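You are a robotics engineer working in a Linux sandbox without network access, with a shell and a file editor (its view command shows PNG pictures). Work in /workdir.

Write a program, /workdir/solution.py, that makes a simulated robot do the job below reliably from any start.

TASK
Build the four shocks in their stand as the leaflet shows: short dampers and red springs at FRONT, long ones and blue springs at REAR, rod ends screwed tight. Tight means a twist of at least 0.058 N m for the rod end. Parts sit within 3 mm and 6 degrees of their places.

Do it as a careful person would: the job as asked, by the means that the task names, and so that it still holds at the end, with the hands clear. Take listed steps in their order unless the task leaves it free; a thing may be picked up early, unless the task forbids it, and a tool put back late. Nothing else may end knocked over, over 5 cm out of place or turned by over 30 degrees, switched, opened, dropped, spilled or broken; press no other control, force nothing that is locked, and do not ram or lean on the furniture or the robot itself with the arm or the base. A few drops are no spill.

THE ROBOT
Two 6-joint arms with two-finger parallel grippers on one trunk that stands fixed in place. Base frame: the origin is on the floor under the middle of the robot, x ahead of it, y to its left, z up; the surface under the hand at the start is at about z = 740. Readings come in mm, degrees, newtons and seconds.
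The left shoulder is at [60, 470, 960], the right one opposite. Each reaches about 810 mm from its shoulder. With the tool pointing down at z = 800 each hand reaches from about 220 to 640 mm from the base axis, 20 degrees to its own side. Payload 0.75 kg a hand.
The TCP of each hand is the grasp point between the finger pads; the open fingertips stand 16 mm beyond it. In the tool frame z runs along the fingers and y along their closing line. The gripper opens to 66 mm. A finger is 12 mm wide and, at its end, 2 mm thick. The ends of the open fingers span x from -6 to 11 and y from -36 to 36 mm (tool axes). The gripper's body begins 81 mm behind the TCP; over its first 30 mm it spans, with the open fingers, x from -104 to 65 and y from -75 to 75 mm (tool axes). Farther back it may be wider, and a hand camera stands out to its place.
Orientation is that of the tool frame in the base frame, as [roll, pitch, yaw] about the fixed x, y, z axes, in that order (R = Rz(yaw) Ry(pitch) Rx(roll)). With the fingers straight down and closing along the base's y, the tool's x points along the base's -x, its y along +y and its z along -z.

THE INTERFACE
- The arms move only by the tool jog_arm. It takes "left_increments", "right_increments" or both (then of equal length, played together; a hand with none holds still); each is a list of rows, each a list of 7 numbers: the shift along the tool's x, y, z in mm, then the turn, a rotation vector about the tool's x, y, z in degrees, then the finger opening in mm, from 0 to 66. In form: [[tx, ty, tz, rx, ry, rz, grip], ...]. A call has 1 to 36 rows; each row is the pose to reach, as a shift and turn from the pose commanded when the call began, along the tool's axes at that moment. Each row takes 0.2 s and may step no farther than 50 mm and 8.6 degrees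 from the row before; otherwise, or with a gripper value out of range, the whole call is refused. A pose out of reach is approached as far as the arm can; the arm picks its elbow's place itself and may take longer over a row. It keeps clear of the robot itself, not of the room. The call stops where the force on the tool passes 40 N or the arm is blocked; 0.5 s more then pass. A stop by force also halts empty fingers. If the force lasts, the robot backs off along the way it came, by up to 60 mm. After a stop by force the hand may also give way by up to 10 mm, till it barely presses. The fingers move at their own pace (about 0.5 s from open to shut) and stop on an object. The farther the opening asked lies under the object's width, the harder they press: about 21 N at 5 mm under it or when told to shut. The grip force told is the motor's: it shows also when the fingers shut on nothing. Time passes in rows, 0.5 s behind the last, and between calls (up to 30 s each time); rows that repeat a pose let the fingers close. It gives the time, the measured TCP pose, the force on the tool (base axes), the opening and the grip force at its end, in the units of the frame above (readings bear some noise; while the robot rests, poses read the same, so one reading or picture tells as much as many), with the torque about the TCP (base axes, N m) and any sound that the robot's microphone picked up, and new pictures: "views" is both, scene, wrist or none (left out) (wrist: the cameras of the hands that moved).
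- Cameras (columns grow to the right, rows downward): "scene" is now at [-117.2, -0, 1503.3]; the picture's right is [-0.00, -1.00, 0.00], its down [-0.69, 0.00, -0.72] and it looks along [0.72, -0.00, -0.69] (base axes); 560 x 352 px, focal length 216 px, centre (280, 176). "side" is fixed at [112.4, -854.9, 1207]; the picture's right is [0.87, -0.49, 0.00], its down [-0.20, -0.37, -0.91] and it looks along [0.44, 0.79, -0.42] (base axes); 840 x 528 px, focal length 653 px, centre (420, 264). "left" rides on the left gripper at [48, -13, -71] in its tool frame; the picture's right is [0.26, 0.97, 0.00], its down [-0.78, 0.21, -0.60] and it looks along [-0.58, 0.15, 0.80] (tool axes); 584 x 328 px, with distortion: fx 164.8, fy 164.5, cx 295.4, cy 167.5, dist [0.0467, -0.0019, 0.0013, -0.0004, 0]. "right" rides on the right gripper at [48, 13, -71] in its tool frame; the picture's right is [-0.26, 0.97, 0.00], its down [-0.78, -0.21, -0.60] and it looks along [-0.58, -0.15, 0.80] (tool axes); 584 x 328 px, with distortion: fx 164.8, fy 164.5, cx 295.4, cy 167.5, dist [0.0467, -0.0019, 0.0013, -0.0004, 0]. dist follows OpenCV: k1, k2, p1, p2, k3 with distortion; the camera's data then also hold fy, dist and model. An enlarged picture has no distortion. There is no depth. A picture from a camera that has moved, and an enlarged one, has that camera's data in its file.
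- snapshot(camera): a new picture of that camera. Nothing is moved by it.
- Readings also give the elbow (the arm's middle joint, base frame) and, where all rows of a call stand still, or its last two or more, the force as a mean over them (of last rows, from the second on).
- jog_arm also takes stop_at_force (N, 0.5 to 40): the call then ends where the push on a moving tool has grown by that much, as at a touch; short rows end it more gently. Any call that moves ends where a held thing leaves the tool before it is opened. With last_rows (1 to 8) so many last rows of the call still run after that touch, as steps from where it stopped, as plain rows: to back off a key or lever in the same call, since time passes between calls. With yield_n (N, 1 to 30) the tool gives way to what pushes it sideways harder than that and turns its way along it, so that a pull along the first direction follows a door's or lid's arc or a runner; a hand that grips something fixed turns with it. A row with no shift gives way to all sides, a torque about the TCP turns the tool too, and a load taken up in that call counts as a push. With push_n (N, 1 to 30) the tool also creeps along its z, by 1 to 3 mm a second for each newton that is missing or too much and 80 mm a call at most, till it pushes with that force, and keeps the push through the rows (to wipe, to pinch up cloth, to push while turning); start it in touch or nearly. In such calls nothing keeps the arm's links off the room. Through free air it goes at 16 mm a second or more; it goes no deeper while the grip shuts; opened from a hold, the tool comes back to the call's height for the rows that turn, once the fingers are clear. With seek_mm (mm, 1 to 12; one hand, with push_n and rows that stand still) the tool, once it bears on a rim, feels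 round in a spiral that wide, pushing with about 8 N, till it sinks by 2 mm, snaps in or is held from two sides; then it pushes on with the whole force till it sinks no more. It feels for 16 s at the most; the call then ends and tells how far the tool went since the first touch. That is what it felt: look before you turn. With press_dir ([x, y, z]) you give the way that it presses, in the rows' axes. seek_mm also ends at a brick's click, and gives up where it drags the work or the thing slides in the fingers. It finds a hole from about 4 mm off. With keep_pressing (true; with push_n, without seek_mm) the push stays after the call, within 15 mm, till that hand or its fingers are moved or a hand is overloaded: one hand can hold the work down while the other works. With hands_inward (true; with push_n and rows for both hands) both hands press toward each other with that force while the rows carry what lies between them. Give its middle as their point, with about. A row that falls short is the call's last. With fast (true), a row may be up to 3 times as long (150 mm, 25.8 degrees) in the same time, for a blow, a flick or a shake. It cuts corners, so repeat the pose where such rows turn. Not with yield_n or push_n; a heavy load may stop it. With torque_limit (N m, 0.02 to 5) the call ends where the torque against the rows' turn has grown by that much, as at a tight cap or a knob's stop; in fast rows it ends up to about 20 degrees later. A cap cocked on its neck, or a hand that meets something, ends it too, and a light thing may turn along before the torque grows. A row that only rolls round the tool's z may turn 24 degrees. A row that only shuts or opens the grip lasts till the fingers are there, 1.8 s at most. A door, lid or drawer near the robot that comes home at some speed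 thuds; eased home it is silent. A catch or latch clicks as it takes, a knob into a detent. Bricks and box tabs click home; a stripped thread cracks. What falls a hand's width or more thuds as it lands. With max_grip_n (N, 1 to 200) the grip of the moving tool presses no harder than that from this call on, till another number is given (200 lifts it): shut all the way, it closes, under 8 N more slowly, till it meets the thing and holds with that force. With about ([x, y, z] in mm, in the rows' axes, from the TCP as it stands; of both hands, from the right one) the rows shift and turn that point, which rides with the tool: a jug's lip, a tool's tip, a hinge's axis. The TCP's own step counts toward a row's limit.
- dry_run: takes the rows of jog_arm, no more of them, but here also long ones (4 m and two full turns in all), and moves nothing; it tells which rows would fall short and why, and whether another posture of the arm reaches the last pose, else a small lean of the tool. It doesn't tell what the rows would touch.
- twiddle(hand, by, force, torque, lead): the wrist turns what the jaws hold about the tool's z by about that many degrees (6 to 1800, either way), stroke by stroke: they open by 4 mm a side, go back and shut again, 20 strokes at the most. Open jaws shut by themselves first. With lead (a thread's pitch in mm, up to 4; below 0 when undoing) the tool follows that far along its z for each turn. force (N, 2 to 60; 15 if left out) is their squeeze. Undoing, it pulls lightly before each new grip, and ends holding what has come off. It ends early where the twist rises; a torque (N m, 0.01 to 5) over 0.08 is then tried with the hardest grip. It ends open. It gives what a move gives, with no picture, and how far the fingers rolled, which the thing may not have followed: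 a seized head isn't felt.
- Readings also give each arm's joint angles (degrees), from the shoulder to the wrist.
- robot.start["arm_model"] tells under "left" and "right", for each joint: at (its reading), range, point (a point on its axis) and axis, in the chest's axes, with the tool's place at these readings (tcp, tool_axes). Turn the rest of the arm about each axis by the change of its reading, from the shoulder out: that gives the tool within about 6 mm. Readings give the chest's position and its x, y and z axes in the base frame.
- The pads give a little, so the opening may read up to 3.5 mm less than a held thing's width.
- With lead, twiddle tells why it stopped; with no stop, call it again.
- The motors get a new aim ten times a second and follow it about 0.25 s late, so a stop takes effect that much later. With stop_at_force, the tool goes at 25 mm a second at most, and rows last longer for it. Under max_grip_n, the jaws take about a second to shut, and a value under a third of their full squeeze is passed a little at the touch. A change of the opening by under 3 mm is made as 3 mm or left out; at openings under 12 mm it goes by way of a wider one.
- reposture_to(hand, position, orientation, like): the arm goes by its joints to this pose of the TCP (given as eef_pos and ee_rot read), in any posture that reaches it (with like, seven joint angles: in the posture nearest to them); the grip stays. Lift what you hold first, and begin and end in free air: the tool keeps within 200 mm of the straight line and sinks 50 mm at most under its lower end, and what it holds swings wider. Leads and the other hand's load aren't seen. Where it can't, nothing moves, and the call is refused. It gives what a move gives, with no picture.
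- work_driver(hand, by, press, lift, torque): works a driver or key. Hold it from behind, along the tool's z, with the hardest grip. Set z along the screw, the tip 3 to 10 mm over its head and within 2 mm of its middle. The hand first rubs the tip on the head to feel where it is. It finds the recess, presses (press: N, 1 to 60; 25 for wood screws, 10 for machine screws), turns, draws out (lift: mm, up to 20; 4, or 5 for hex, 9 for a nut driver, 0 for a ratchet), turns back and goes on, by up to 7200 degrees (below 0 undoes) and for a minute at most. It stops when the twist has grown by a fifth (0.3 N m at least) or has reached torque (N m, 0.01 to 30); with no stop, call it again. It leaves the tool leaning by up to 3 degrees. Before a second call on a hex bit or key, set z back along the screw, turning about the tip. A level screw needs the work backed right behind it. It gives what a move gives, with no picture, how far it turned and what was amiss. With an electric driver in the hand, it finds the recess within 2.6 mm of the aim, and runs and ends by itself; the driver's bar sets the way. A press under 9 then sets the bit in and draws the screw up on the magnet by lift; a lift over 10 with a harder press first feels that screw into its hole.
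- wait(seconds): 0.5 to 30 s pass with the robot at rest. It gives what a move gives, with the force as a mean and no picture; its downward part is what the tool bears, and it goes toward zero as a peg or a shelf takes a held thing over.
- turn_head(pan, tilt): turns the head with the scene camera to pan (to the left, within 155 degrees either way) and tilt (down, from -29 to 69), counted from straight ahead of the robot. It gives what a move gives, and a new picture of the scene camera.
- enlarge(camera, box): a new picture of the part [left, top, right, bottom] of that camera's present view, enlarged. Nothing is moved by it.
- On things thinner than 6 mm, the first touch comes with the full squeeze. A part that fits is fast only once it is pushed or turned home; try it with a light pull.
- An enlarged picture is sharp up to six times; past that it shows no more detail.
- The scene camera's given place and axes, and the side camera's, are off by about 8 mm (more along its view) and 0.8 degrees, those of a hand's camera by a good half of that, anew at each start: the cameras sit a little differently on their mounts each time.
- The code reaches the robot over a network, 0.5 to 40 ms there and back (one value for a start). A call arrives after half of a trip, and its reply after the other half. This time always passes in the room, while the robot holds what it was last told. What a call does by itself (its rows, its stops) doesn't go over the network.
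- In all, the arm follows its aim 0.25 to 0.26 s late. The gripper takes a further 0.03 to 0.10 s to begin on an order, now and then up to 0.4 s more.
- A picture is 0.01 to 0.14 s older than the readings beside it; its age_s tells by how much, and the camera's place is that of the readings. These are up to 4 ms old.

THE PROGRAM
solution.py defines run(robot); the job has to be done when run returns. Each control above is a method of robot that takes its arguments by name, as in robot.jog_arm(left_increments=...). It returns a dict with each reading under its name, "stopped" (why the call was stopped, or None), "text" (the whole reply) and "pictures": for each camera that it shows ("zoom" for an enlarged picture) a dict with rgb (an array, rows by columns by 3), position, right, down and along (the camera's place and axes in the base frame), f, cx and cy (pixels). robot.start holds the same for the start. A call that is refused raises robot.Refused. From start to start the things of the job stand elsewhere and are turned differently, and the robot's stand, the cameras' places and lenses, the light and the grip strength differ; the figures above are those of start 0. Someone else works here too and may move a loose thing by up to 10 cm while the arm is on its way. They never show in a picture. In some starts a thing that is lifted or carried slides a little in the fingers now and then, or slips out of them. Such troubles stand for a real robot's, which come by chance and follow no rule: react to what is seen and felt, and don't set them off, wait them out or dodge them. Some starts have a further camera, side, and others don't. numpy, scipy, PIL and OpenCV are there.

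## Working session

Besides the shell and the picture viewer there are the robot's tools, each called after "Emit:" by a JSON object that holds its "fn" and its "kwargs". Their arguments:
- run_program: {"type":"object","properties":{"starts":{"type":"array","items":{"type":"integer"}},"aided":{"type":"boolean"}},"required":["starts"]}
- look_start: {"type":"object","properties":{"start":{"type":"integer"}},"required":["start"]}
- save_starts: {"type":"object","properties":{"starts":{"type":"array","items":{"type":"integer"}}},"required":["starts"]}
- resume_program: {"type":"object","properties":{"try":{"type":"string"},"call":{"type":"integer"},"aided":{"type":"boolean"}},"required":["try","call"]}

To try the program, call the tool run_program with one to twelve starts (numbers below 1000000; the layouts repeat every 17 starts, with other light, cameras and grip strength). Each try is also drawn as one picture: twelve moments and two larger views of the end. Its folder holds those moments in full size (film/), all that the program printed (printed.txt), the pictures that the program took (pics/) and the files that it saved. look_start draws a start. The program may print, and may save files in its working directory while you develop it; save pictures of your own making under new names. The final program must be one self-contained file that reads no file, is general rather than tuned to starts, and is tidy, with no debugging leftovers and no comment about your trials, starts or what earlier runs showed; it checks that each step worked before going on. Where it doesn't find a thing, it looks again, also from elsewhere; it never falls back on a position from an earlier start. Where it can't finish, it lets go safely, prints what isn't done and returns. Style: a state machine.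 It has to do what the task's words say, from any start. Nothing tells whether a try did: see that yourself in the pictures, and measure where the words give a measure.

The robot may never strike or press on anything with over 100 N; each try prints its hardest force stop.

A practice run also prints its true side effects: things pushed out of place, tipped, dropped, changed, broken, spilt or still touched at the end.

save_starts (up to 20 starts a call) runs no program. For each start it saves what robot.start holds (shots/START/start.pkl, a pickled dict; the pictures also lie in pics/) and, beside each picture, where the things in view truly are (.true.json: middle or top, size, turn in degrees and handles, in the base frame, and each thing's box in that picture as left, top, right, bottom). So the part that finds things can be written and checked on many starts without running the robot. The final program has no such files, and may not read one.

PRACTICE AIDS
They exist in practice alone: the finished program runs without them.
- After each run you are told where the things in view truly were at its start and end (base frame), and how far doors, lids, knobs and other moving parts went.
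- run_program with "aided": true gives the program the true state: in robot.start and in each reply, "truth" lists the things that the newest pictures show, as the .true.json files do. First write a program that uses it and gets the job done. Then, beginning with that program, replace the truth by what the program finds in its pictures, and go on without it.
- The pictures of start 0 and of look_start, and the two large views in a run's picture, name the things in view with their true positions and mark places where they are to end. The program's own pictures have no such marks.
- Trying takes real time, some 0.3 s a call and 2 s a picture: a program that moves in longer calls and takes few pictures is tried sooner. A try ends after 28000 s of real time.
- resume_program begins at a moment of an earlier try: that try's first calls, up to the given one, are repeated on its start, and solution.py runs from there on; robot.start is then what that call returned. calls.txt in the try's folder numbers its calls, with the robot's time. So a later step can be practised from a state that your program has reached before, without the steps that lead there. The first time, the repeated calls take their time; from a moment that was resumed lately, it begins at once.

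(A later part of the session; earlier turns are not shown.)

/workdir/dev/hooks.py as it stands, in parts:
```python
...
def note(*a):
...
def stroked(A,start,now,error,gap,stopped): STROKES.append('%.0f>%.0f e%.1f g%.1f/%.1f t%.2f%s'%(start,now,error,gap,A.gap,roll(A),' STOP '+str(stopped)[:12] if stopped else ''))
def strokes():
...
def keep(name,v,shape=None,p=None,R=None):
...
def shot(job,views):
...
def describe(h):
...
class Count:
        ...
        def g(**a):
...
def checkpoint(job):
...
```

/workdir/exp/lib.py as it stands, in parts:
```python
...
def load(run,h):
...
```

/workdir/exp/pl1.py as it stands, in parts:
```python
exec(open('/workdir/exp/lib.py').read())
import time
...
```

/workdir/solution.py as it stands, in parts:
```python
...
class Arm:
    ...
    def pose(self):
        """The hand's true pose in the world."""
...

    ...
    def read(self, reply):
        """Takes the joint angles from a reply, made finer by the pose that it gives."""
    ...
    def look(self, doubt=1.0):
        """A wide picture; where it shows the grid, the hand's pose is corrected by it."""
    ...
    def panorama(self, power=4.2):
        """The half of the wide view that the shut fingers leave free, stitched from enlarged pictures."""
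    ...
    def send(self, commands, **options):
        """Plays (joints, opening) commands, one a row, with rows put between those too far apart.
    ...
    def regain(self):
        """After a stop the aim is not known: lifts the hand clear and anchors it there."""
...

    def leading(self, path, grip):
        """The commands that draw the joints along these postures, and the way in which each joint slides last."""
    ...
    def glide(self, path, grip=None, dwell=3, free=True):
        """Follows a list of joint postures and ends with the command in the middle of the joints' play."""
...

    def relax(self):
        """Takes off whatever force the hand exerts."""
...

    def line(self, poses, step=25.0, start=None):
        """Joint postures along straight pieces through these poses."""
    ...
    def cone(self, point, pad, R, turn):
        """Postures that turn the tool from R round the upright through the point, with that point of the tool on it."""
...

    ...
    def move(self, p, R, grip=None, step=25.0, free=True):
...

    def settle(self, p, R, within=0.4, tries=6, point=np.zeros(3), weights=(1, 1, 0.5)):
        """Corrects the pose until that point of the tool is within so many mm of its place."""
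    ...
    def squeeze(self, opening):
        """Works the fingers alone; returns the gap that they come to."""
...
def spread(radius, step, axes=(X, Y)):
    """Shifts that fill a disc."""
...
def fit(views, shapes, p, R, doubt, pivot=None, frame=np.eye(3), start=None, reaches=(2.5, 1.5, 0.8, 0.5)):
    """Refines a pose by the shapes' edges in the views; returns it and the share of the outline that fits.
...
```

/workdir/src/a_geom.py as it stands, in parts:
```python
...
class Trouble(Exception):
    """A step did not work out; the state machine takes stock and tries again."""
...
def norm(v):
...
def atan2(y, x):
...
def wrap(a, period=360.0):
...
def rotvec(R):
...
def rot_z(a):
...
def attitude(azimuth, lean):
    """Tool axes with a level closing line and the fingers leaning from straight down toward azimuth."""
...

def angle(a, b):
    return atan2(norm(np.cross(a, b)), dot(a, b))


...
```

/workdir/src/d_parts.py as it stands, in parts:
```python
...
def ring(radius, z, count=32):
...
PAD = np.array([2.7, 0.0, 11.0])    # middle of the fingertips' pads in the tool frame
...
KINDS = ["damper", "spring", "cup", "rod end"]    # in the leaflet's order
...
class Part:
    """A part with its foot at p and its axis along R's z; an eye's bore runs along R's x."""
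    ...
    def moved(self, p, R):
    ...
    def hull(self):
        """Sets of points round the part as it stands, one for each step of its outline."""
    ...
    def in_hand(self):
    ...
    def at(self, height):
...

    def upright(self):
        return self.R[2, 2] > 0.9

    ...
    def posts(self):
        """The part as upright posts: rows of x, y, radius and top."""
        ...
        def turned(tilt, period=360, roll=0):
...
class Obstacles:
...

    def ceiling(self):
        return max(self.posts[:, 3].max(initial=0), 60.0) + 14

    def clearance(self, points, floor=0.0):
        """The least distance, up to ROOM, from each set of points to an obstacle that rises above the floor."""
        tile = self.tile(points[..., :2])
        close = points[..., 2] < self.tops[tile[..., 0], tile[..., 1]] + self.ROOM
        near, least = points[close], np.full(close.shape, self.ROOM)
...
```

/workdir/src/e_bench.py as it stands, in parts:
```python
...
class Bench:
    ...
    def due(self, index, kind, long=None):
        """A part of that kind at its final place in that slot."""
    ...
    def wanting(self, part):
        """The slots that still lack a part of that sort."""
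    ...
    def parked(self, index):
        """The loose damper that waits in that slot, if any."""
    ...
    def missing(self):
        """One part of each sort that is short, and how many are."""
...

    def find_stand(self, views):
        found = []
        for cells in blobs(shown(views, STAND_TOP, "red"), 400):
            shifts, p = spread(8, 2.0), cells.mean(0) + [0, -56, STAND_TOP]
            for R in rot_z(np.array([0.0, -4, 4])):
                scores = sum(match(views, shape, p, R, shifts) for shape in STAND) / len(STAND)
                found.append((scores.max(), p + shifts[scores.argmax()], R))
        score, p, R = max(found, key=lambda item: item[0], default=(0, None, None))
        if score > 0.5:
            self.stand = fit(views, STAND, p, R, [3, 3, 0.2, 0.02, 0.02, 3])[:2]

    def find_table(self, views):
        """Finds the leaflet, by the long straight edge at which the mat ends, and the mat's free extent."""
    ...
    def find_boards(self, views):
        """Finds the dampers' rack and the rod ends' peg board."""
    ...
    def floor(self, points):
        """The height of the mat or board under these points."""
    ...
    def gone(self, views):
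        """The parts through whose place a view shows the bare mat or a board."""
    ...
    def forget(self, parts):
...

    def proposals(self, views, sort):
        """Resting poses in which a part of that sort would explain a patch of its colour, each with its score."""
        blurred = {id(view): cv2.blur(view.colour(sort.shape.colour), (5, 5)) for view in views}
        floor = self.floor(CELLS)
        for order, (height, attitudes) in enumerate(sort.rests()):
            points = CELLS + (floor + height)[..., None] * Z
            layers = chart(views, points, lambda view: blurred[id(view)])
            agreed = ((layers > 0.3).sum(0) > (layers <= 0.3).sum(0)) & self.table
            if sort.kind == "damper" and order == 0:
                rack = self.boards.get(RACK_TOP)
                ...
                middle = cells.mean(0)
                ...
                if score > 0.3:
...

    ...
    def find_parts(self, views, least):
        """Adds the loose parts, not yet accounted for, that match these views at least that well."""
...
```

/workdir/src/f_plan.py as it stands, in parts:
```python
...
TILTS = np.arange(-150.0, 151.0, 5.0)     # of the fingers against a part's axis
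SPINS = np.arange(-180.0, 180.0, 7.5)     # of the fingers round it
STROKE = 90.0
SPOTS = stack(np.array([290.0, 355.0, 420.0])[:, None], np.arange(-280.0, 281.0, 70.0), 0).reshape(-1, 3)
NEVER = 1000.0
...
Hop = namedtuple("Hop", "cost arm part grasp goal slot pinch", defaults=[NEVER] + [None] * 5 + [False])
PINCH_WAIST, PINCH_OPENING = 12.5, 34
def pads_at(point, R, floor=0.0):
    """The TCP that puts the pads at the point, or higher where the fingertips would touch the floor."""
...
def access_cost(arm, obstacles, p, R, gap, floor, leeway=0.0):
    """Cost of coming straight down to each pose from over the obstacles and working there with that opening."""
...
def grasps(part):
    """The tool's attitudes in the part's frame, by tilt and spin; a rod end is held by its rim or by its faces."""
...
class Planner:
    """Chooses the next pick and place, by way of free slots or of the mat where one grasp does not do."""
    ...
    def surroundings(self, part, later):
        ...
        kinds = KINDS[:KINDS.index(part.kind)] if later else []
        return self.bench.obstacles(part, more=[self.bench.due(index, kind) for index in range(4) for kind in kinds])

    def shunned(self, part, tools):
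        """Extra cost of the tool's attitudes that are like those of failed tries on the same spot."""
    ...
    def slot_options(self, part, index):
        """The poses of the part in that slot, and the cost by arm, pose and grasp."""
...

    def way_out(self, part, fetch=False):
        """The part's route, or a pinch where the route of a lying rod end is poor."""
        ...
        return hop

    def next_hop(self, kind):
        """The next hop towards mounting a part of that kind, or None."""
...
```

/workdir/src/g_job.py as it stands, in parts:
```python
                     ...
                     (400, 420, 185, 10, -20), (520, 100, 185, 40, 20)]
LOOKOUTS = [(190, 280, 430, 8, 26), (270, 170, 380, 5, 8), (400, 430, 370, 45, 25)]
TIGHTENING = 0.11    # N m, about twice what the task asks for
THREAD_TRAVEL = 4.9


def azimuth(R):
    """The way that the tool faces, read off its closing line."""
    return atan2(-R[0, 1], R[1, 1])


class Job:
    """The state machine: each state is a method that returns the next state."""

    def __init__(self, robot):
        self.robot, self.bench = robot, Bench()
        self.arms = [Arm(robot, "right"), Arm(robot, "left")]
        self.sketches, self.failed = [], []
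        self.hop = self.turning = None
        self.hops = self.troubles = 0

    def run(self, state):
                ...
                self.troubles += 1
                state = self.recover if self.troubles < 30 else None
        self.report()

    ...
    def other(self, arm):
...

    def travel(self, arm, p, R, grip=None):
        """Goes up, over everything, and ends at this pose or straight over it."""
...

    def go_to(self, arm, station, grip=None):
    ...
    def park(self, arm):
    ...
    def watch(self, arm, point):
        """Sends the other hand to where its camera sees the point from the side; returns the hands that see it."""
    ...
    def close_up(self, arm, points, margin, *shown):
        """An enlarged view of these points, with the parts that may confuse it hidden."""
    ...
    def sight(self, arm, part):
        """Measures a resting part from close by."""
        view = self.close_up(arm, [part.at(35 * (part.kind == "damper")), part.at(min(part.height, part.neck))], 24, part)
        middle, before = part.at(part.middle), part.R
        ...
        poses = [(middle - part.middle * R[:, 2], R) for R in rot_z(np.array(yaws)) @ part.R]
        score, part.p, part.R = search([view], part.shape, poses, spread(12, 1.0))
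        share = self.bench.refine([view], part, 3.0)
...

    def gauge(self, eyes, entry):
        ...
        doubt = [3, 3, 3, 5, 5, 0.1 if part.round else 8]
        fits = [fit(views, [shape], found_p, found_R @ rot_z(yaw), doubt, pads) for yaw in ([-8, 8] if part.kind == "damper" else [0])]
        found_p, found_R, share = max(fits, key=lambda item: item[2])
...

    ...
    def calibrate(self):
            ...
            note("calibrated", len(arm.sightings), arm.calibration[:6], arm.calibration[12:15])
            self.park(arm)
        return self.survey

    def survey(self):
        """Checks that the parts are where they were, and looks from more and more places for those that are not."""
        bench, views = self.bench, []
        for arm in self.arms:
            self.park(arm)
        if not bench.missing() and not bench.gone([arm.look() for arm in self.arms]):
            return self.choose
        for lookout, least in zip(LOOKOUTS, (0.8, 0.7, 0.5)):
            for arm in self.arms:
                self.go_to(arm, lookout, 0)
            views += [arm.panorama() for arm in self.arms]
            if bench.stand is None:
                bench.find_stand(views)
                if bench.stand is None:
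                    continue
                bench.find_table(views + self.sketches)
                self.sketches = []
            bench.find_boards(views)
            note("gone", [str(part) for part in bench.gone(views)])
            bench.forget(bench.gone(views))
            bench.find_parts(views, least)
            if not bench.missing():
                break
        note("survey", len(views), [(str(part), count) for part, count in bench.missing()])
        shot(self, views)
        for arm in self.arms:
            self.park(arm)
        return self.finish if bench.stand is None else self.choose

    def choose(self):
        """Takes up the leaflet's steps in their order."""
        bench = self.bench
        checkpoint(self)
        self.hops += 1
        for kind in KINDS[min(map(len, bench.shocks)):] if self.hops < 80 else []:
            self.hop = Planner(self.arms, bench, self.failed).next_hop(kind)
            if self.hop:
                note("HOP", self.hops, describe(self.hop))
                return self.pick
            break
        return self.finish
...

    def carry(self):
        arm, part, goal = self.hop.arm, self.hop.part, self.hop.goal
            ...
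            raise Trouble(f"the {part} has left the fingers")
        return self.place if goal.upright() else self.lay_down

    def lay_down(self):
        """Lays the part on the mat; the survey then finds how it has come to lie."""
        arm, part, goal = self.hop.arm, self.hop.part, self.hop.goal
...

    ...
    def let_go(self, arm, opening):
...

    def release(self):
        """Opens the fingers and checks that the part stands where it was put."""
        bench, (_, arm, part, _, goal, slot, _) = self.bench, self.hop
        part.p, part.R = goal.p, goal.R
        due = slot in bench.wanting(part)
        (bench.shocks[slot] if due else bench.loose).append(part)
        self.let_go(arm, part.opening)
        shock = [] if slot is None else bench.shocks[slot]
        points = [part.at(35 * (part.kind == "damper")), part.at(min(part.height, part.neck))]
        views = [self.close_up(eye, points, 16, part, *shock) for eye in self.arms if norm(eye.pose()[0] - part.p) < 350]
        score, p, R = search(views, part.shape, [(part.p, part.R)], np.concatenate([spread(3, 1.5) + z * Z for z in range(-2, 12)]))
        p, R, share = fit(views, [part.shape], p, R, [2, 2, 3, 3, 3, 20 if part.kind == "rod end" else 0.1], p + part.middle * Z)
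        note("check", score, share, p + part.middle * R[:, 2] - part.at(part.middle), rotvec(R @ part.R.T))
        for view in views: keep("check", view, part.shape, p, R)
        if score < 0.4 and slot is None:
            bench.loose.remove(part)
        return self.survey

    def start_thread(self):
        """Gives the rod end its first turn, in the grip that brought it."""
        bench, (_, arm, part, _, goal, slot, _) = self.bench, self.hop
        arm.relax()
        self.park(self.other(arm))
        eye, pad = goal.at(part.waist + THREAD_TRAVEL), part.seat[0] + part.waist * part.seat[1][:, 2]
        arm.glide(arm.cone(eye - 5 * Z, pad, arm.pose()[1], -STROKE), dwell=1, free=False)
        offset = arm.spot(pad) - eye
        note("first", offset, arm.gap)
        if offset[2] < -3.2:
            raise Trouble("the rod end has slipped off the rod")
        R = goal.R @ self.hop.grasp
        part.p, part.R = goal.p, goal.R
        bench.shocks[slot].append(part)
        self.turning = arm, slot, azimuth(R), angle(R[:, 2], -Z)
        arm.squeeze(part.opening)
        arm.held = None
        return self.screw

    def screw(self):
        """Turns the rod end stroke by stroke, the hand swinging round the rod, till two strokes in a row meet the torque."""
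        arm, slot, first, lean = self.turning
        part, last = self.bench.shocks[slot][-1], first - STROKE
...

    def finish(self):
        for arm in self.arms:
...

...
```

View /workdir/v/a.png

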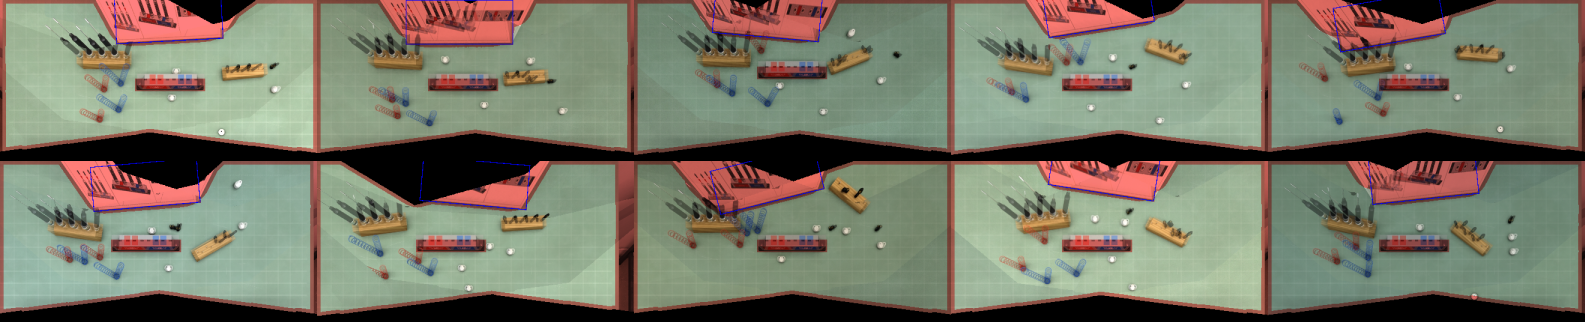

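```bash
cd /workdir && python3 - <<'E'
s=open('src/g_job.py').read()
def rep(a,b,new):
    global s
    i=s.index(a); j=s.index(b,i); s=s[:i]+new+s[j:]
s=s.replace('''def azimuth(R):
    """The way that the tool faces, read off its closing line."""
    return atan2(-R[0, 1], R[1, 1])


''','')
s=s.replace('''        self.hop = self.turning = None
        self.hops = self.troubles = 0
''','''        self.hop = None
        self.hops = self.troubles = self.lost = self.searches = 0
''')
rep('    def ceiling(self)','    def travel','''    def ceiling(self):
        return 168.0 if self.bench.stand is None else self.bench.obstacles().ceiling()

    def planner(self):
        return Planner(self.arms, self.bench, self.failed)

''')
rep('    def survey(self)','    def carry','''    def survey(self):
        """Checks that the parts are still where they were."""
        for arm in self.arms:
            self.park(arm)
        changed = self.bench.lacking() > self.lost or self.bench.gone([arm.look() for arm in self.arms])
        return self.search if changed else self.choose

    def search(self):
        """Looks from more and more places, other ones at each repeat, for the parts that are not accounted for."""
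        bench, views = self.bench, []
        for lookout, least in zip(LOOKOUTS + self.searches * LOOKOUT_SHIFT, (0.8, 0.7, 0.5)):
            for arm in self.arms:
                self.go_to(arm, lookout, 0)
            views += [arm.panorama() for arm in self.arms]
            if bench.stand is None:
                bench.find_stand(views)
                if bench.stand is None:
                    continue
                bench.find_table(views + self.sketches)
                self.sketches = []
            bench.find_boards(views)
            note("gone", [str(part) for part in bench.gone(views)])
            bench.forget(bench.gone(views))
            bench.find_parts(views, least)
            if not bench.lacking():
                break
        note("search", len(views), [(str(part), count) for part, count in bench.missing()])
        shot(self, views)
        self.lost = bench.lacking()
        for arm in self.arms:
            self.park(arm)
        return self.choose

    def choose(self):
        """Takes up the leaflet's steps in their order."""
        bench = self.bench
        checkpoint(self)
        self.hops += 1
        if all(bench.tight) or self.hops > MOST_HOPS:
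            return self.finish
        slack = [slot for slot, shock in enumerate(bench.shocks) if len(shock) == len(KINDS) and not bench.tight[slot]]
        if slack:
            self.hop = self.planner().turning(slack[0])
            note("HOP turn", self.hops, describe(self.hop))
            return self.inspect
        self.hop = bench.stand and self.planner().next_hop(KINDS[min(map(len, bench.shocks))])
        if self.hop:
            note("HOP", self.hops, describe(self.hop))
            self.searches = 0
            return self.pick
        self.searches += 1
        bench.forget_loose()
        return self.search if self.searches < 3 else self.finish

    def pick(self):
        """Goes over the part, measures it and takes it."""
        hop, bench = self.hop, self.bench
        arm, part = hop.arm, hop.part
        waist, opening = (PINCH_WAIST, PINCH_OPENING) if hop.pinch else (part.waist, part.opening)

        def grasp_pose():
            R = part.R @ hop.grasp
            return pads_at(part.at(waist), R, part.floor()), R

        p, R = planned = grasp_pose()
        hover = (np.concatenate(part.hull())[:, 2].max() - part.at(waist)[2] + 24) * Z
        steeply = part.upright() and part.height > 50 and leaning(R) > 30
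        if steeply:
            steep = attitude(azimuth(R), 25)
            self.travel(arm, p + arm.lengths[2] * (steep - R)[:, 2] * [1, 1, 0], steep, opening)
        else:
            self.travel(arm, p, R, opening)
            arm.move(p + hover, R)
        if not self.sight(arm, part):
            bench.forget_loose()
            raise Trouble(f"the {part} is not where it was")
        p, R = grasp_pose()
        if norm(p - planned[0]) > 8 or norm(rotvec(R @ planned[1].T)) > 14:
            self.failed.append((part.at(part.middle), planned[1]))
            return self.choose
        if steeply:
            self.travel(arm, p, R)
            arm.look()
        arm.settle(p + 0.6 * hover, R, 2.0, 2)
        error = arm.settle(p, R, 0.9, 4)
        if error > 3.5:
            bench.forget_loose()
            raise Trouble(f"something is in the way of the {part}")
        p, R = arm.pose()
        gap, by_faces = arm.squeeze(0), abs(hop.grasp[0, 1]) > 0.7
        low, high = (5, 27) if hop.pinch else part.gaps if part.kind != "rod end" else (5.5, 9.5) if by_faces else (11, 14.5)
        note("grip", error, gap)
        bench.loose.remove(part)
        if not low < gap < high:
            arm.squeeze(opening)
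            raise Trouble(f"the fingers did not close on the {part}")
        arm.held, part.seat = part, ((part.at(waist) - p) @ R * [1, 0, 1] - waist * hop.grasp[2], hop.grasp.T)
        return self.carry

''')
s=s.replace('''        return self.place if goal.upright() else self.lay_down
''','''        return self.place if goal.upright() and not self.hop.pinch else self.lay_down
''')
s=s.replace("the survey then finds how","the search then finds how")
rep('    def release(self)','    def finish','''    def release(self):
        """Opens the fingers and measures how the part has come to stand."""
        bench, (_, arm, part, _, goal, slot, _) = self.bench, self.hop
        part.p, part.R = goal.p, goal.R
        bench.loose.append(part)
        self.let_go(arm, part.opening)
        shock = [] if slot is None else bench.shocks[slot]
        points = [part.at(35 * (part.kind == "damper")), part.at(min(part.height, part.neck))]
        views = [self.close_up(eye, points, 16, part, *shock) for eye in self.arms if norm(eye.pose()[0] - part.p) < 350]
        score, p, R = search(views, part.shape, [(part.p, part.R)], np.concatenate([spread(3, 1.5) + z * Z for z in range(-2, 12)]))
        p, R, share = fit(views, [part.shape], p, R, [2, 2, 3, 3, 3, 20 if part.kind == "rod end" else 0.1], p + part.middle * Z)
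        offset = p + part.middle * R[:, 2] - part.at(part.middle)
        note("check", score, share, offset, rotvec(R @ part.R.T))
        for view in views: keep("check", view, part.shape, p, R)
        if score < 0.45:
            bench.loose.remove(part)
        elif slot is None:
            part.p = part.p + offset * [1, 1, 0]
        elif offset[2] > 2.0:
            part.p = part.p + offset
        elif slot in bench.wanting(part):
            bench.loose.remove(part)
            shock.append(part)
        return self.survey

    def start_thread(self):
        """Gives the rod end its first turn, in the grip that brought it."""
        _, arm, part, _, goal, slot, _ = self.hop
        arm.relax()
        self.park(self.other(arm))
        eye, pad = goal.at(part.waist + THREAD_TRAVEL), part.seat[0] + part.waist * part.seat[1][:, 2]
        arm.glide(arm.cone(eye - 5 * Z, pad, arm.pose()[1], -STROKE), dwell=1, free=False)
        offset = arm.spot(pad) - eye
        note("first", offset, arm.gap)
        if offset[2] < -3.2:
            raise Trouble("the rod end has slipped off the rod")
        part.p, part.R = goal.p + THREAD_TRAVEL * Z, rot_z(azimuth(arm.pose()[1]))
        self.bench.shocks[slot].append(part)
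        arm.squeeze(part.opening)
        arm.held = None
        return self.screw

    def screw(self):
        """Turns the rod end stroke by stroke, the hand swinging round the rod, till two strokes in a row meet the torque."""
        _, arm, part, grasp, goal, slot, _ = self.hop
        first, lean = azimuth(goal.R @ grasp), leaning(goal.R @ grasp)
        last, stops = first - STROKE, 0
        now = last - 15 + (azimuth(part.R) - last + 15) % 90
        self.park(self.other(arm))
        for stroke in range(48):
            eye = part.at(part.waist)
            start = min(now + 86, first) if now < last + 20 else max(now - 2, last + 50)
            R = attitude(start, lean)
            if norm(arm.spot(PAD) - eye) > 15:
                self.travel(arm, eye - R @ PAD, R, part.opening)
                arm.move(eye + 20 * Z - R @ PAD, R)
            else:
                arm.glide(arm.cone(eye, PAD, attitude(now, lean), start - now), dwell=2)
            error = arm.settle(eye - R @ PAD, R, 1.8, 3)
            gap = arm.squeeze(0)
            if gap < 4:
                raise Trouble("the rod end is not between the fingers")
            stopped = arm.send(arm.leading(arm.cone(eye - 4 * Z, PAD, R, last - start), 0)[0], torque_limit=TIGHTENING)
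            now = last + wrap(azimuth(arm.pose()[1]) - last)
            stroked(arm, start, now, error, gap, stopped)
            part.p = np.r_[part.p[:2], max(part.p[2] - PITCH * (start - now - 4) / 360, goal.p[2] + 0.5)]
            stops = (stops + 1) * bool(stopped)
            arm.squeeze(part.opening)
            arm.regain()
            if stops == 2:
                break
        note("screwed", stroke, stops, strokes())
        self.bench.tight[slot] = stops == 2
        return self.inspect

    def inspect(self):
        """Measures the rod end on its rod: it has to be down on its cup, and to have met the torque there."""
        bench, (_, arm, part, grasp, goal, slot, _) = self.bench, self.hop
        R = rot_z(-STROKE / 2) @ goal.R @ grasp
        self.travel(arm, goal.at(part.waist) - R @ PAD, R, 40)
        points = [goal.p - 12 * Z, goal.at(part.height + THREAD_TRAVEL)]
        views = [self.close_up(eye, points, 12, *bench.shocks[slot]) for eye in self.watch(arm, goal.p)]
        shifts = np.concatenate([spread(2, 1.0) + z * Z for z in range(-1, 8)])
        score, p, R = search(views, part.shape, [(goal.p, R) for R in rot_z(np.arange(0, 180, 15.0))], shifts)
        p, R, share = fit(views, [part.shape], p, R, [2, 2, 3, 2, 2, 15], p + 12 * Z)
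        offset = p + 12 * R[:, 2] - goal.at(12)
        note("seated", score, share, offset, angle(R[:, 2], Z))
        for view in views: keep("seated", view, part.shape, p, R)
        if score < 0.45:
            bench.forget([part])
            return self.survey
        part.p, part.R = goal.p + offset[2] * Z, rot_z(azimuth(R))
        bench.tight[slot] &= offset[2] < 1.5
        self.hops += not bench.tight[slot]
        return self.survey if bench.tight[slot] or self.hops > MOST_HOPS else self.screw

    def recover(self):
        """Frees the hands after trouble: what they still hold goes back onto the mat."""
        if self.hop:
            self.failed.append((self.hop.part.at(self.hop.part.middle), self.hop.part.R @ self.hop.grasp))
        for arm in self.arms:
            if not arm.held or arm.gap < 4:
                arm.held = None
                arm.squeeze(max(arm.grip, arm.gap + 12 * (arm.gap < 30)))
            arm.regain()
        for arm in self.arms:
            if arm.held:
                self.park(self.other(arm))
                self.hop = self.planner().put_away(arm)
                note("HOP away", describe(self.hop))
                return self.carry
        return self.survey

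''')
s=s.replace('''LOOKOUTS = [(190, 280, 430, 8, 26), (270, 170, 380, 5, 8), (400, 430, 370, 45, 25)]
''','''LOOKOUTS = np.array([(190, 280, 430, 8, 26), (270, 170, 380, 5, 8), (400, 430, 370, 45, 25)])
LOOKOUT_SHIFT = np.array([(20, 60, -20, -15, -13), (90, -10, -20, 10, 8), (60, 20, -20, 20, -5)])
''')
s=s.replace("THREAD_TRAVEL = 4.9\n","PITCH, THREAD_TRAVEL = 0.7, 4.9\nMOST_HOPS, MOST_TROUBLES = 70, 30\n").replace("self.troubles < 30","self.troubles < MOST_TROUBLES")
s=s.replace('''            self.park(arm)
        return self.survey

    def survey''','''            self.park(arm)
        return self.search

    def survey''')
s=s.replace('''        score, part.p, part.R = search([view], part.shape, poses, spread(12, 1.0))''','''        score, part.p, part.R = search([view], part.shape, poses, spread(12, 1.0))''')
s=s.replace('''        view = self.close_up(arm, [part.at(35 * (part.kind == "damper")), part.at(min(part.height, part.neck))], 24, part)''','''        view = self.close_up(arm, part.ends(), 24, part)''')
s=s.replace('''        points = [part.at(35 * (part.kind == "damper")), part.at(min(part.height, part.neck))]
        views = [self.close_up(eye, points, 16, part, *shock)''','''        views = [self.close_up(eye, part.ends(), 16, part, *shock)''')
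s=s.replace('([-8, 8] if part.kind == "damper" else [0])','([-24, -8, 8, 24] if part.kind == "damper" else [0])')
open('src/g_job.py','w').write(s)

s=open('src/a_geom.py').read()
s=s.replace('''def angle(a, b):''','''def azimuth(R):
    """The way that a tool faces, read off its closing line."""
    return atan2(-R[0, 1], R[1, 1])


def leaning(R):
    return atan2(-R[2, 0], -R[2, 2])


def angle(a, b):''')
open('src/a_geom.py','w').write(s)

s=open('src/d_parts.py').read()
s=s.replace('''    def upright(self):''','''    def ends(self):
        """The ends of the stretch by which the part is recognised."""
        return [self.at(35 * (self.kind == "damper" and self.upright())), self.at(min(self.height, self.neck))]

    def upright(self):''')
s=s.replace("max(self.posts[:, 3].max(initial=0), 60.0) + 14","self.posts[:, 3].max(initial=131.0) + 14")
open('src/d_parts.py','w').write(s)

s=open('src/e_bench.py').read()
s=s.replace('''    def find_stand(self''','''    def lacking(self):
        return sum(count for _, count in self.missing())

    def find_stand(self''')
s=s.replace('''    def proposals(self''','''    def forget_loose(self):
        self.loose = [part for part in self.loose if any(part is self.parked(index) for index in range(4))]

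    def proposals(self''')
open('src/e_bench.py','w').write(s)

s=open('src/f_plan.py').read()
s=s.replace('''    def way_out(self''','''    def put_away(self, arm):
        """A hop that ends with the held part on a free spot of the mat, as nearly at rest as the hand allows."""
        part, obstacles, best = arm.held, self.bench.obstacles(), Hop(np.inf)
        tools = attitude(SPINS, TILTS[np.abs(TILTS - 5) < 53, None])
        tilt = angle(tools @ part.seat[1][:, 2], Z)
        unrest = np.minimum(np.abs(tilt - 90), tilt + NEVER * (part.kind == "damper"))
        points = part.in_hand() @ tools.mT
        for spot in SPOTS:
            p = spot - points[..., 2].min(-1)[..., None] * Z
            cost = access_cost(arm, obstacles, p, tools, PINCH_OPENING, 0) + unrest / 2 + norm(spot - [355, -arm.mirror * 100, 0]) / 40
            cost += 5 * (obstacles.ROOM - obstacles.clearance(ring(part.height / 2 + 25, 5) + spot))
            pick = np.unravel_index(cost.argmin(), cost.shape)
            if cost.min() < best.cost:
                goal = part.moved(p[pick] + tools[pick] @ part.seat[0], tools[pick] @ part.seat[1])
                best = Hop(cost.min(), arm, part, part.seat[1].T, goal, None, True)
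        return best

    def turning(self, index):
        """The hand and the stroke with which the rod end in that slot is best turned."""
        part = self.bench.shocks[index][-1]
        places, costs = self.slot_options(part, index)
        costs = costs + self.shunned(part, np.array([R for _, R, _ in places])[:, None, None] @ grasps(part))
        side, place, tilt, spin = np.unravel_index(costs.argmin(), costs.shape)
        goal, R, _ = places[place]
        return Hop(costs.min(), self.arms[side], part, grasps(part)[tilt, spin], goal.moved(goal.p, R), index)

    def way_out(self''')
s=s.replace('''        return self.bench.obstacles(part, more=''','''        return self.bench.obstacles(part, more=''')
open('src/f_plan.py','w').write(s)
E
echo "UNTIL=999" > dev/opt.py; ./build.sh dev/hooks.py dev/opt.py && python3 -m pyflakes solution.py 2>/dev/null | head; cat > /tmp/t.py <<'E'
exec(open('/workdir/exp/lib.py').read())
import time
j=load('034_start9',8); B=j.bench
P=j.planner(); h=P.next_hop('spring'); print(describe(h))
for kind,tilt in (('spring',30),('damper',30),('cup',30),('rod end',35)):
    part=Part(kind); g=attitude(0,tilt); part.seat=(PAD-part.waist*g[2],g.T); j.arms[1].held=part; t=time.time(); h=P.put_away(j.arms[1]); print(describe(h),h.goal.p,angle(h.goal.R[:,2],Z),time.time()-t)
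for i in range(4):
    B.shocks[i]=[B.due(i,k) for k in KINDS]
B.loose=[]; j.arms[1].held=None
for i in range(4): print(describe(j.planner().turning(i)))
E
python3 /tmp/t.py
```

```text
S(598,118) L -38/30>-45/30#2 c0 @547
s(0,0) LP 0/30>-135/30(352,137) c2 @547 [352.76 137.76   0.  ] 2.063636096783691e-15 0.665961742401123
d(0,0) LP 0/30>-128/-45(360,77)_ c9 @547 [392.65 119.07   8.75] 74.99999999999999 0.662677526473999
c(0,0) LP 0/30>-158/30(352,138) c2 @547 [352.08 138.79   0.  ] 4.749412753735223e-16 0.7243757247924805
e(0,0) LP 0/35>-180/35(350,140) c2 @547 [350.9 140.    0. ] 1.5852366679554655e-15 0.7194681167602539
e(505,134) L 180/30>0/30#0 c1 @547
e(505,78) L 180/30>0/30#1 c1 @547
e(505,22) L 180/30>0/30#2 c1 @547
e(505,-33) R 180/30>90/30#3 c1 @547
```

Emit:
{"fn": "run_program", "kwargs": {"starts": [0,1,2,3,4,9]}}

```text
start 0: the program ran to its end; ended at 2750 s after 2910 calls; force stops 0; side effects: spring cup is still touched; picture: runs/035_start0/film.png
truly, at the start (base frame, mm): short damper middle [596.0, 191.0, 801.0], turned -100.0 degrees; red spring middle [484.0, 225.0, 769.0], turned -122.0 degrees; spring cup middle [481.0, -481.0, 747.0], turned -16.0 degrees; short damper middle [597.0, 287.0, 801.0], turned -93.0 degrees; red spring middle [359.0, 242.0, 769.0], turned -51.0 degrees; spring cup middle [553.0, -74.0, 747.0], turned 103.0 degrees; long damper middle [596.0, 239.0, 809.0], turned -86.0 degrees; blue spring middle [400.0, 164.0, 777.0], turned 67.0 degrees; spring cup middle [305.0, -265.0, 747.0], turned -77.0 degrees; long damper middle [595.0, 143.0, 809.0], turned -79.0 degrees; blue spring middle [509.0, 155.0, 777.0], turned 105.0 degrees; spring cup middle [447.0, -57.0, 747.0], turned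 -5.0 degrees; rod end middle [545.0, -289.0, 766.0], turned -97.0 degrees; rod end middle [549.0, -331.0, 766.0], turned -87.0 degrees; rod end middle [553.0, -372.0, 766.0], turned -77.0 degrees; rod end middle [579.0, -476.0, 745.0], turned -148.0 degrees
truly, at the end (base frame, mm): short damper middle [505.0, 34.0, 805.0], turned -91.0 degrees; red spring middle [506.0, 34.0, 814.0], turned -168.0 degrees; spring cup middle [481.0, -481.0, 747.0], turned -16.0 degrees; short damper middle [505.0, -22.0, 805.0], turned -91.0 degrees; red spring middle [505.0, -21.0, 814.0], turned 150.0 degrees; spring cup middle [508.0, 35.0, 885.0], turned -85.0 degrees; long damper middle [505.0, -78.0, 813.0], turned -90.0 degrees; blue spring middle [504.0, -79.0, 822.0], turned -24.0 degrees; spring cup middle [305.0, -265.0, 747.0], turned -77.0 degrees; long damper middle [505.0, -134.0, 813.0], turned -90.0 degrees; blue spring middle [505.0, -134.0, 822.0], turned 51.0 degrees; spring cup middle [343.0, -161.0, 747.0], turned 17.0 degrees; rod end middle [545.0, -289.0, 766.0], turned -97.0 degrees; rod end middle [549.0, -331.0, 766.0], turned -87.0 degrees; rod end middle [553.0, -372.0, 766.0], turned -77.0 degrees; rod end middle [579.0, -476.0, 745.0], turned -148.0 degrees
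Not done: shock 1 from the front lacks its cup, rod end.
Not done: shock 2 from the front lacks its cup, rod end.
Not done: shock 3 from the front lacks its cup, rod end.
Not done: shock 4 from the front lacks its cup, rod end.
hops 41 calls 2910 1373 s cpu 157 ['place the cup does not show between the fingers', 'place the cup does not show between the fingers', 'place the cup does not show between the fingers', 'place the cup does not show between the fingers', 'place the cup does not show between the fingers', 'place the cup does not show between the fingers'] []

start 1: the program ran to its end; ended at 559 s after 689 calls; force stops 0; side effects: none; picture: runs/035_start1/film.png
truly, at the start (base frame, mm): short damper middle [596.0, 293.0, 801.0], turned -102.0 degrees; red spring middle [441.0, 344.0, 769.0], turned -120.0 degrees; spring cup middle [392.0, -359.0, 747.0], turned -53.0 degrees; short damper middle [600.0, 389.0, 801.0], turned -95.0 degrees; red spring middle [374.0, 322.0, 769.0], turned -57.0 degrees; spring cup middle [597.0, -228.0, 747.0], turned -47.0 degrees; long damper middle [598.0, 341.0, 809.0], turned -88.0 degrees; blue spring middle [344.0, 189.0, 777.0], turned 20.0 degrees; spring cup middle [602.0, 122.0, 747.0], turned -13.0 degrees; long damper middle [594.0, 245.0, 809.0], turned -81.0 degrees; blue spring middle [425.0, 287.0, 777.0], turned -10.0 degrees; spring cup middle [417.0, -38.0, 747.0], turned 115.0 degrees; rod end middle [522.0, -143.0, 766.0], turned -97.0 degrees; rod end middle [526.0, -185.0, 766.0], turned -87.0 degrees; rod end middle [512.0, -223.0, 759.0], turned -139.0 degrees; rod end middle [516.0, -313.0, 745.0], turned 177.0 degrees
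truly, at the end (base frame, mm): short damper middle [505.0, 134.0, 805.0], turned -90.0 degrees; red spring middle [441.0, 344.0, 769.0], turned -120.0 degrees; spring cup middle [392.0, -359.0, 747.0], turned -53.0 degrees; short damper middle [505.0, 78.0, 805.0], turned -90.0 degrees; red spring middle [374.0, 322.0, 769.0], turned -57.0 degrees; spring cup middle [597.0, -228.0, 747.0], turned -47.0 degrees; long damper middle [505.0, 22.0, 813.0], turned -91.0 degrees; blue spring middle [344.0, 189.0, 777.0], turned 20.0 degrees; spring cup middle [602.0, 122.0, 747.0], turned -13.0 degrees; long damper middle [505.0, -34.0, 813.0], turned -88.0 degrees; blue spring middle [425.0, 287.0, 777.0], turned -10.0 degrees; spring cup middle [417.0, -38.0, 747.0], turned 115.0 degrees; rod end middle [524.0, -141.0, 766.0], turned -95.0 degrees; rod end middle [528.0, -183.0, 766.0], turned -87.0 degrees; rod end middle [353.0, -209.0, 745.0], turned -45.0 degrees; rod end middle [516.0, -313.0, 745.0], turned 177.0 degrees
Not done: shock 1 from the front lacks its spring, cup, rod end.
Not done: shock 2 from the front lacks its spring, cup, rod end.
Not done: shock 3 from the front lacks its spring, cup, rod end.
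Not done: shock 4 from the front lacks its damper, spring, cup, rod end.
hops 8 calls 689 366 s cpu 58 [] []

start 2: the program ran to its end; ended at 780 s after 1047 calls; force stops 0; side effects: none; picture: runs/035_start2/film.png
truly, at the start (base frame, mm): short damper middle [579.0, 208.0, 801.0], turned -92.0 degrees; red spring middle [384.0, 177.0, 769.0], turned -61.0 degrees; spring cup middle [573.0, 73.0, 747.0], turned 161.0 degrees; short damper middle [567.0, 303.0, 801.0], turned -85.0 degrees; red spring middle [529.0, 420.0, 769.0], turned 0.0 degrees; spring cup middle [566.0, -348.0, 747.0], turned 82.0 degrees; long damper middle [573.0, 255.0, 809.0], turned -78.0 degrees; blue spring middle [450.0, 200.0, 777.0], turned 44.0 degrees; spring cup middle [317.0, -309.0, 747.0], turned 107.0 degrees; long damper middle [585.0, 160.0, 809.0], turned -71.0 degrees; blue spring middle [351.0, 360.0, 777.0], turned 151.0 degrees; spring cup middle [449.0, -130.0, 747.0], turned -70.0 degrees; rod end middle [632.0, -136.0, 759.0], turned -139.0 degrees; rod end middle [627.0, -195.0, 766.0], turned -96.0 degrees; rod end middle [624.0, -237.0, 766.0], turned -86.0 degrees; rod end middle [619.0, -311.0, 747.0], turned 170.0 degrees
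truly, at the end (base frame, mm): short damper middle [505.0, 134.0, 805.0], turned -90.0 degrees; red spring middle [384.0, 177.0, 769.0], turned -61.0 degrees; spring cup middle [363.0, 75.0, 747.0], turned -153.0 degrees; short damper middle [505.0, 78.0, 805.0], turned -90.0 degrees; red spring middle [529.0, 420.0, 769.0], turned 0.0 degrees; spring cup middle [566.0, -348.0, 747.0], turned 82.0 degrees; long damper middle [505.0, -34.0, 813.0], turned -90.0 degrees; blue spring middle [450.0, 200.0, 777.0], turned 44.0 degrees; spring cup middle [317.0, -309.0, 747.0], turned 107.0 degrees; long damper middle [505.0, 22.0, 813.0], turned -90.0 degrees; blue spring middle [351.0, 360.0, 777.0], turned 151.0 degrees; spring cup middle [449.0, -130.0, 747.0], turned -70.0 degrees; rod end middle [357.0, -138.0, 745.0], turned 49.0 degrees; rod end middle [627.0, -195.0, 766.0], turned -96.0 degrees; rod end middle [624.0, -236.0, 766.0], turned -86.0 degrees; rod end middle [619.0, -311.0, 747.0], turned 170.0 degrees
Not done: shock 1 from the front lacks its spring, cup, rod end.
Not done: shock 2 from the front lacks its spring, cup, rod end.
Not done: shock 3 from the front lacks its spring, cup, rod end.
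Not done: shock 4 from the front lacks its damper, spring, cup, rod end.
hops 11 calls 1047 520 s cpu 98 ['place the cup has slid too far in the fingers'] []

start 3: the program ran to its end; ended at 732 s after 884 calls; force stops 0; side effects: none; picture: runs/035_start3/film.png
truly, at the start (base frame, mm): short damper middle [605.0, 248.0, 801.0], turned -100.0 degrees; red spring middle [645.0, 128.0, 769.0], turned -111.0 degrees; spring cup middle [712.0, -239.0, 747.0], turned 115.0 degrees; short damper middle [606.0, 344.0, 801.0], turned -93.0 degrees; red spring middle [503.0, 310.0, 769.0], turned 16.0 degrees; spring cup middle [496.0, 50.0, 747.0], turned 97.0 degrees; long damper middle [605.0, 296.0, 809.0], turned -86.0 degrees; blue spring middle [425.0, 101.0, 777.0], turned 51.0 degrees; spring cup middle [389.0, -129.0, 747.0], turned 166.0 degrees; long damper middle [604.0, 200.0, 809.0], turned -79.0 degrees; blue spring middle [468.0, 249.0, 777.0], turned 110.0 degrees; spring cup middle [518.0, -366.0, 747.0], turned 93.0 degrees; rod end middle [573.0, -176.0, 766.0], turned -80.0 degrees; rod end middle [597.0, -200.0, 759.0], turned 76.0 degrees; rod end middle [631.0, -299.0, 759.0], turned -52.0 degrees; rod end middle [625.0, -433.0, 745.0], turned 135.0 degrees
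truly, at the end (base frame, mm): short damper middle [555.0, 84.0, 805.0], turned -90.0 degrees; red spring middle [354.0, -73.0, 769.0], turned -119.0 degrees; spring cup middle [712.0, -239.0, 747.0], turned 115.0 degrees; short damper middle [555.0, 28.0, 805.0], turned -90.0 degrees; red spring middle [503.0, 310.0, 769.0], turned 16.0 degrees; spring cup middle [496.0, 50.0, 747.0], turned 97.0 degrees; long damper middle [555.0, -84.0, 813.0], turned -90.0 degrees; blue spring middle [425.0, 101.0, 777.0], turned 51.0 degrees; spring cup middle [389.0, -129.0, 747.0], turned 166.0 degrees; long damper middle [555.0, -28.0, 813.0], turned -90.0 degrees; blue spring middle [468.0, 249.0, 777.0], turned 110.0 degrees; spring cup middle [518.0, -366.0, 747.0], turned 93.0 degrees; rod end middle [573.0, -176.0, 766.0], turned -80.0 degrees; rod end middle [291.0, -137.0, 745.0], turned -120.0 degrees; rod end middle [632.0, -299.0, 759.0], turned -51.0 degrees; rod end middle [625.0, -433.0, 745.0], turned 135.0 degrees
Not done: shock 1 from the front lacks its spring, cup, rod end.
Not done: shock 2 from the front lacks its spring, cup, rod end.
Not done: shock 3 from the front lacks its spring, cup, rod end.
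Not done: shock 4 from the front lacks its damper, spring, cup, rod end.
hops 10 calls 884 473 s cpu 68 [] []

start 4: the program ran to its end; ended at 1401 s after 1407 calls; force stops 0; side effects: spring cup is still touched; picture: runs/035_start4/film.png
truly, at the start (base frame, mm): short damper middle [558.0, 305.0, 801.0], turned -107.0 degrees; red spring middle [455.0, 241.0, 769.0], turned -96.0 degrees; spring cup middle [752.0, -324.0, 747.0], turned -158.0 degrees; short damper middle [571.0, 400.0, 801.0], turned -100.0 degrees; red spring middle [446.0, 366.0, 769.0], turned -53.0 degrees; spring cup middle [408.0, -44.0, 747.0], turned 144.0 degrees; long damper middle [564.0, 353.0, 809.0], turned -93.0 degrees; blue spring middle [376.0, 173.0, 777.0], turned 156.0 degrees; spring cup middle [561.0, 25.0, 747.0], turned -175.0 degrees; long damper middle [551.0, 258.0, 809.0], turned -86.0 degrees; blue spring middle [437.0, 304.0, 777.0], turned 113.0 degrees; spring cup middle [582.0, -346.0, 747.0], turned -107.0 degrees; rod end middle [577.0, -62.0, 745.0], turned 161.0 degrees; rod end middle [576.0, -85.0, 745.0], turned -108.0 degrees; rod end middle [509.0, -242.0, 766.0], turned -52.0 degrees; rod end middle [530.0, -278.0, 766.0], turned -42.0 degrees
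truly, at the end (base frame, mm): short damper middle [505.0, 78.0, 805.0], turned -90.0 degrees; red spring middle [504.0, 134.0, 814.0], turned -58.0 degrees; spring cup middle [752.0, -324.0, 747.0], turned -158.0 degrees; short damper middle [505.0, 134.0, 805.0], turned -89.0 degrees; red spring middle [504.0, 78.0, 814.0], turned -46.0 degrees; spring cup middle [359.0, 138.0, 747.0], turned -149.0 degrees; long damper middle [505.0, 22.0, 813.0], turned -90.0 degrees; blue spring middle [505.0, 22.0, 822.0], turned 111.0 degrees; spring cup middle [402.0, -6.0, 965.0], turned 165.0 degrees; long damper middle [505.0, -34.0, 813.0], turned -90.0 degrees; blue spring middle [504.0, -33.0, 822.0], turned -95.0 degrees; spring cup middle [582.0, -346.0, 747.0], turned -107.0 degrees; rod end middle [292.0, -74.0, 745.0], turned -148.0 degrees; rod end middle [286.0, -284.0, 745.0], turned 137.0 degrees; rod end middle [509.0, -242.0, 766.0], turned -52.0 degrees; rod end middle [530.0, -278.0, 766.0], turned -42.0 degrees
Not done: shock 1 from the front lacks its cup, rod end.
Not done: shock 2 from the front lacks its cup, rod end.
Not done: shock 3 from the front lacks its cup, rod end.
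Not done: shock 4 from the front lacks its cup, rod end.
hops 17 calls 1407 746 s cpu 90 ['place the cup has slid too far in the fingers', 'place the cup does not show between the fingers', 'place the cup does not show between the fingers', 'place the cup does not show between the fingers', 'pick the cup is not where it was', 'place the cup has slid too far in the fingers'] []

start 9: the program ran to its end; ended at 750 s after 924 calls; force stops 0; side effects: none; picture: runs/035_start9/film.png
truly, at the start (base frame, mm): short damper middle [577.0, 307.0, 801.0], turned -107.0 degrees; red spring middle [596.0, 176.0, 769.0], turned -132.0 degrees; spring cup middle [611.0, -16.0, 747.0], turned 43.0 degrees; short damper middle [591.0, 402.0, 801.0], turned -100.0 degrees; red spring middle [474.0, 404.0, 769.0], turned 18.0 degrees; spring cup middle [406.0, 73.0, 747.0], turned 103.0 degrees; long damper middle [584.0, 355.0, 809.0], turned -93.0 degrees; blue spring middle [598.0, 118.0, 777.0], turned -97.0 degrees; spring cup middle [353.0, -209.0, 747.0], turned 39.0 degrees; long damper middle [570.0, 260.0, 809.0], turned -86.0 degrees; blue spring middle [443.0, 345.0, 777.0], turned 141.0 degrees; spring cup middle [499.0, -317.0, 747.0], turned 11.0 degrees; rod end middle [576.0, -97.0, 745.0], turned -165.0 degrees; rod end middle [643.0, -217.0, 766.0], turned -111.0 degrees; rod end middle [629.0, -257.0, 766.0], turned -101.0 degrees; rod end middle [604.0, -301.0, 759.0], turned -152.0 degrees
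truly, at the end (base frame, mm): short damper middle [505.0, 78.0, 805.0], turned -88.0 degrees; red spring middle [596.0, 176.0, 769.0], turned -132.0 degrees; spring cup middle [364.0, -130.0, 747.0], turned -121.0 degrees; short damper middle [505.0, 134.0, 805.0], turned -90.0 degrees; red spring middle [474.0, 404.0, 769.0], turned 18.0 degrees; spring cup middle [406.0, 73.0, 747.0], turned 103.0 degrees; long damper middle [505.0, 22.0, 813.0], turned -90.0 degrees; blue spring middle [598.0, 118.0, 777.0], turned -97.0 degrees; spring cup middle [353.0, -209.0, 747.0], turned 39.0 degrees; long damper middle [505.0, -34.0, 813.0], turned -86.0 degrees; blue spring middle [443.0, 345.0, 777.0], turned 141.0 degrees; spring cup middle [499.0, -317.0, 747.0], turned 11.0 degrees; rod end middle [291.0, -140.0, 745.0], turned 53.0 degrees; rod end middle [643.0, -217.0, 766.0], turned -111.0 degrees; rod end middle [629.0, -257.0, 766.0], turned -101.0 degrees; rod end middle [604.0, -301.0, 759.0], turned -152.0 degrees
Not done: shock 1 from the front lacks its spring, cup, rod end.
Not done: shock 2 from the front lacks its spring, cup, rod end.
Not done: shock 3 from the front lacks its spring, cup, rod end.
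Not done: shock 4 from the front lacks its damper, spring, cup, rod end.
hops 10 calls 924 487 s cpu 82 ['place the cup does not show between the fingers'] []
```

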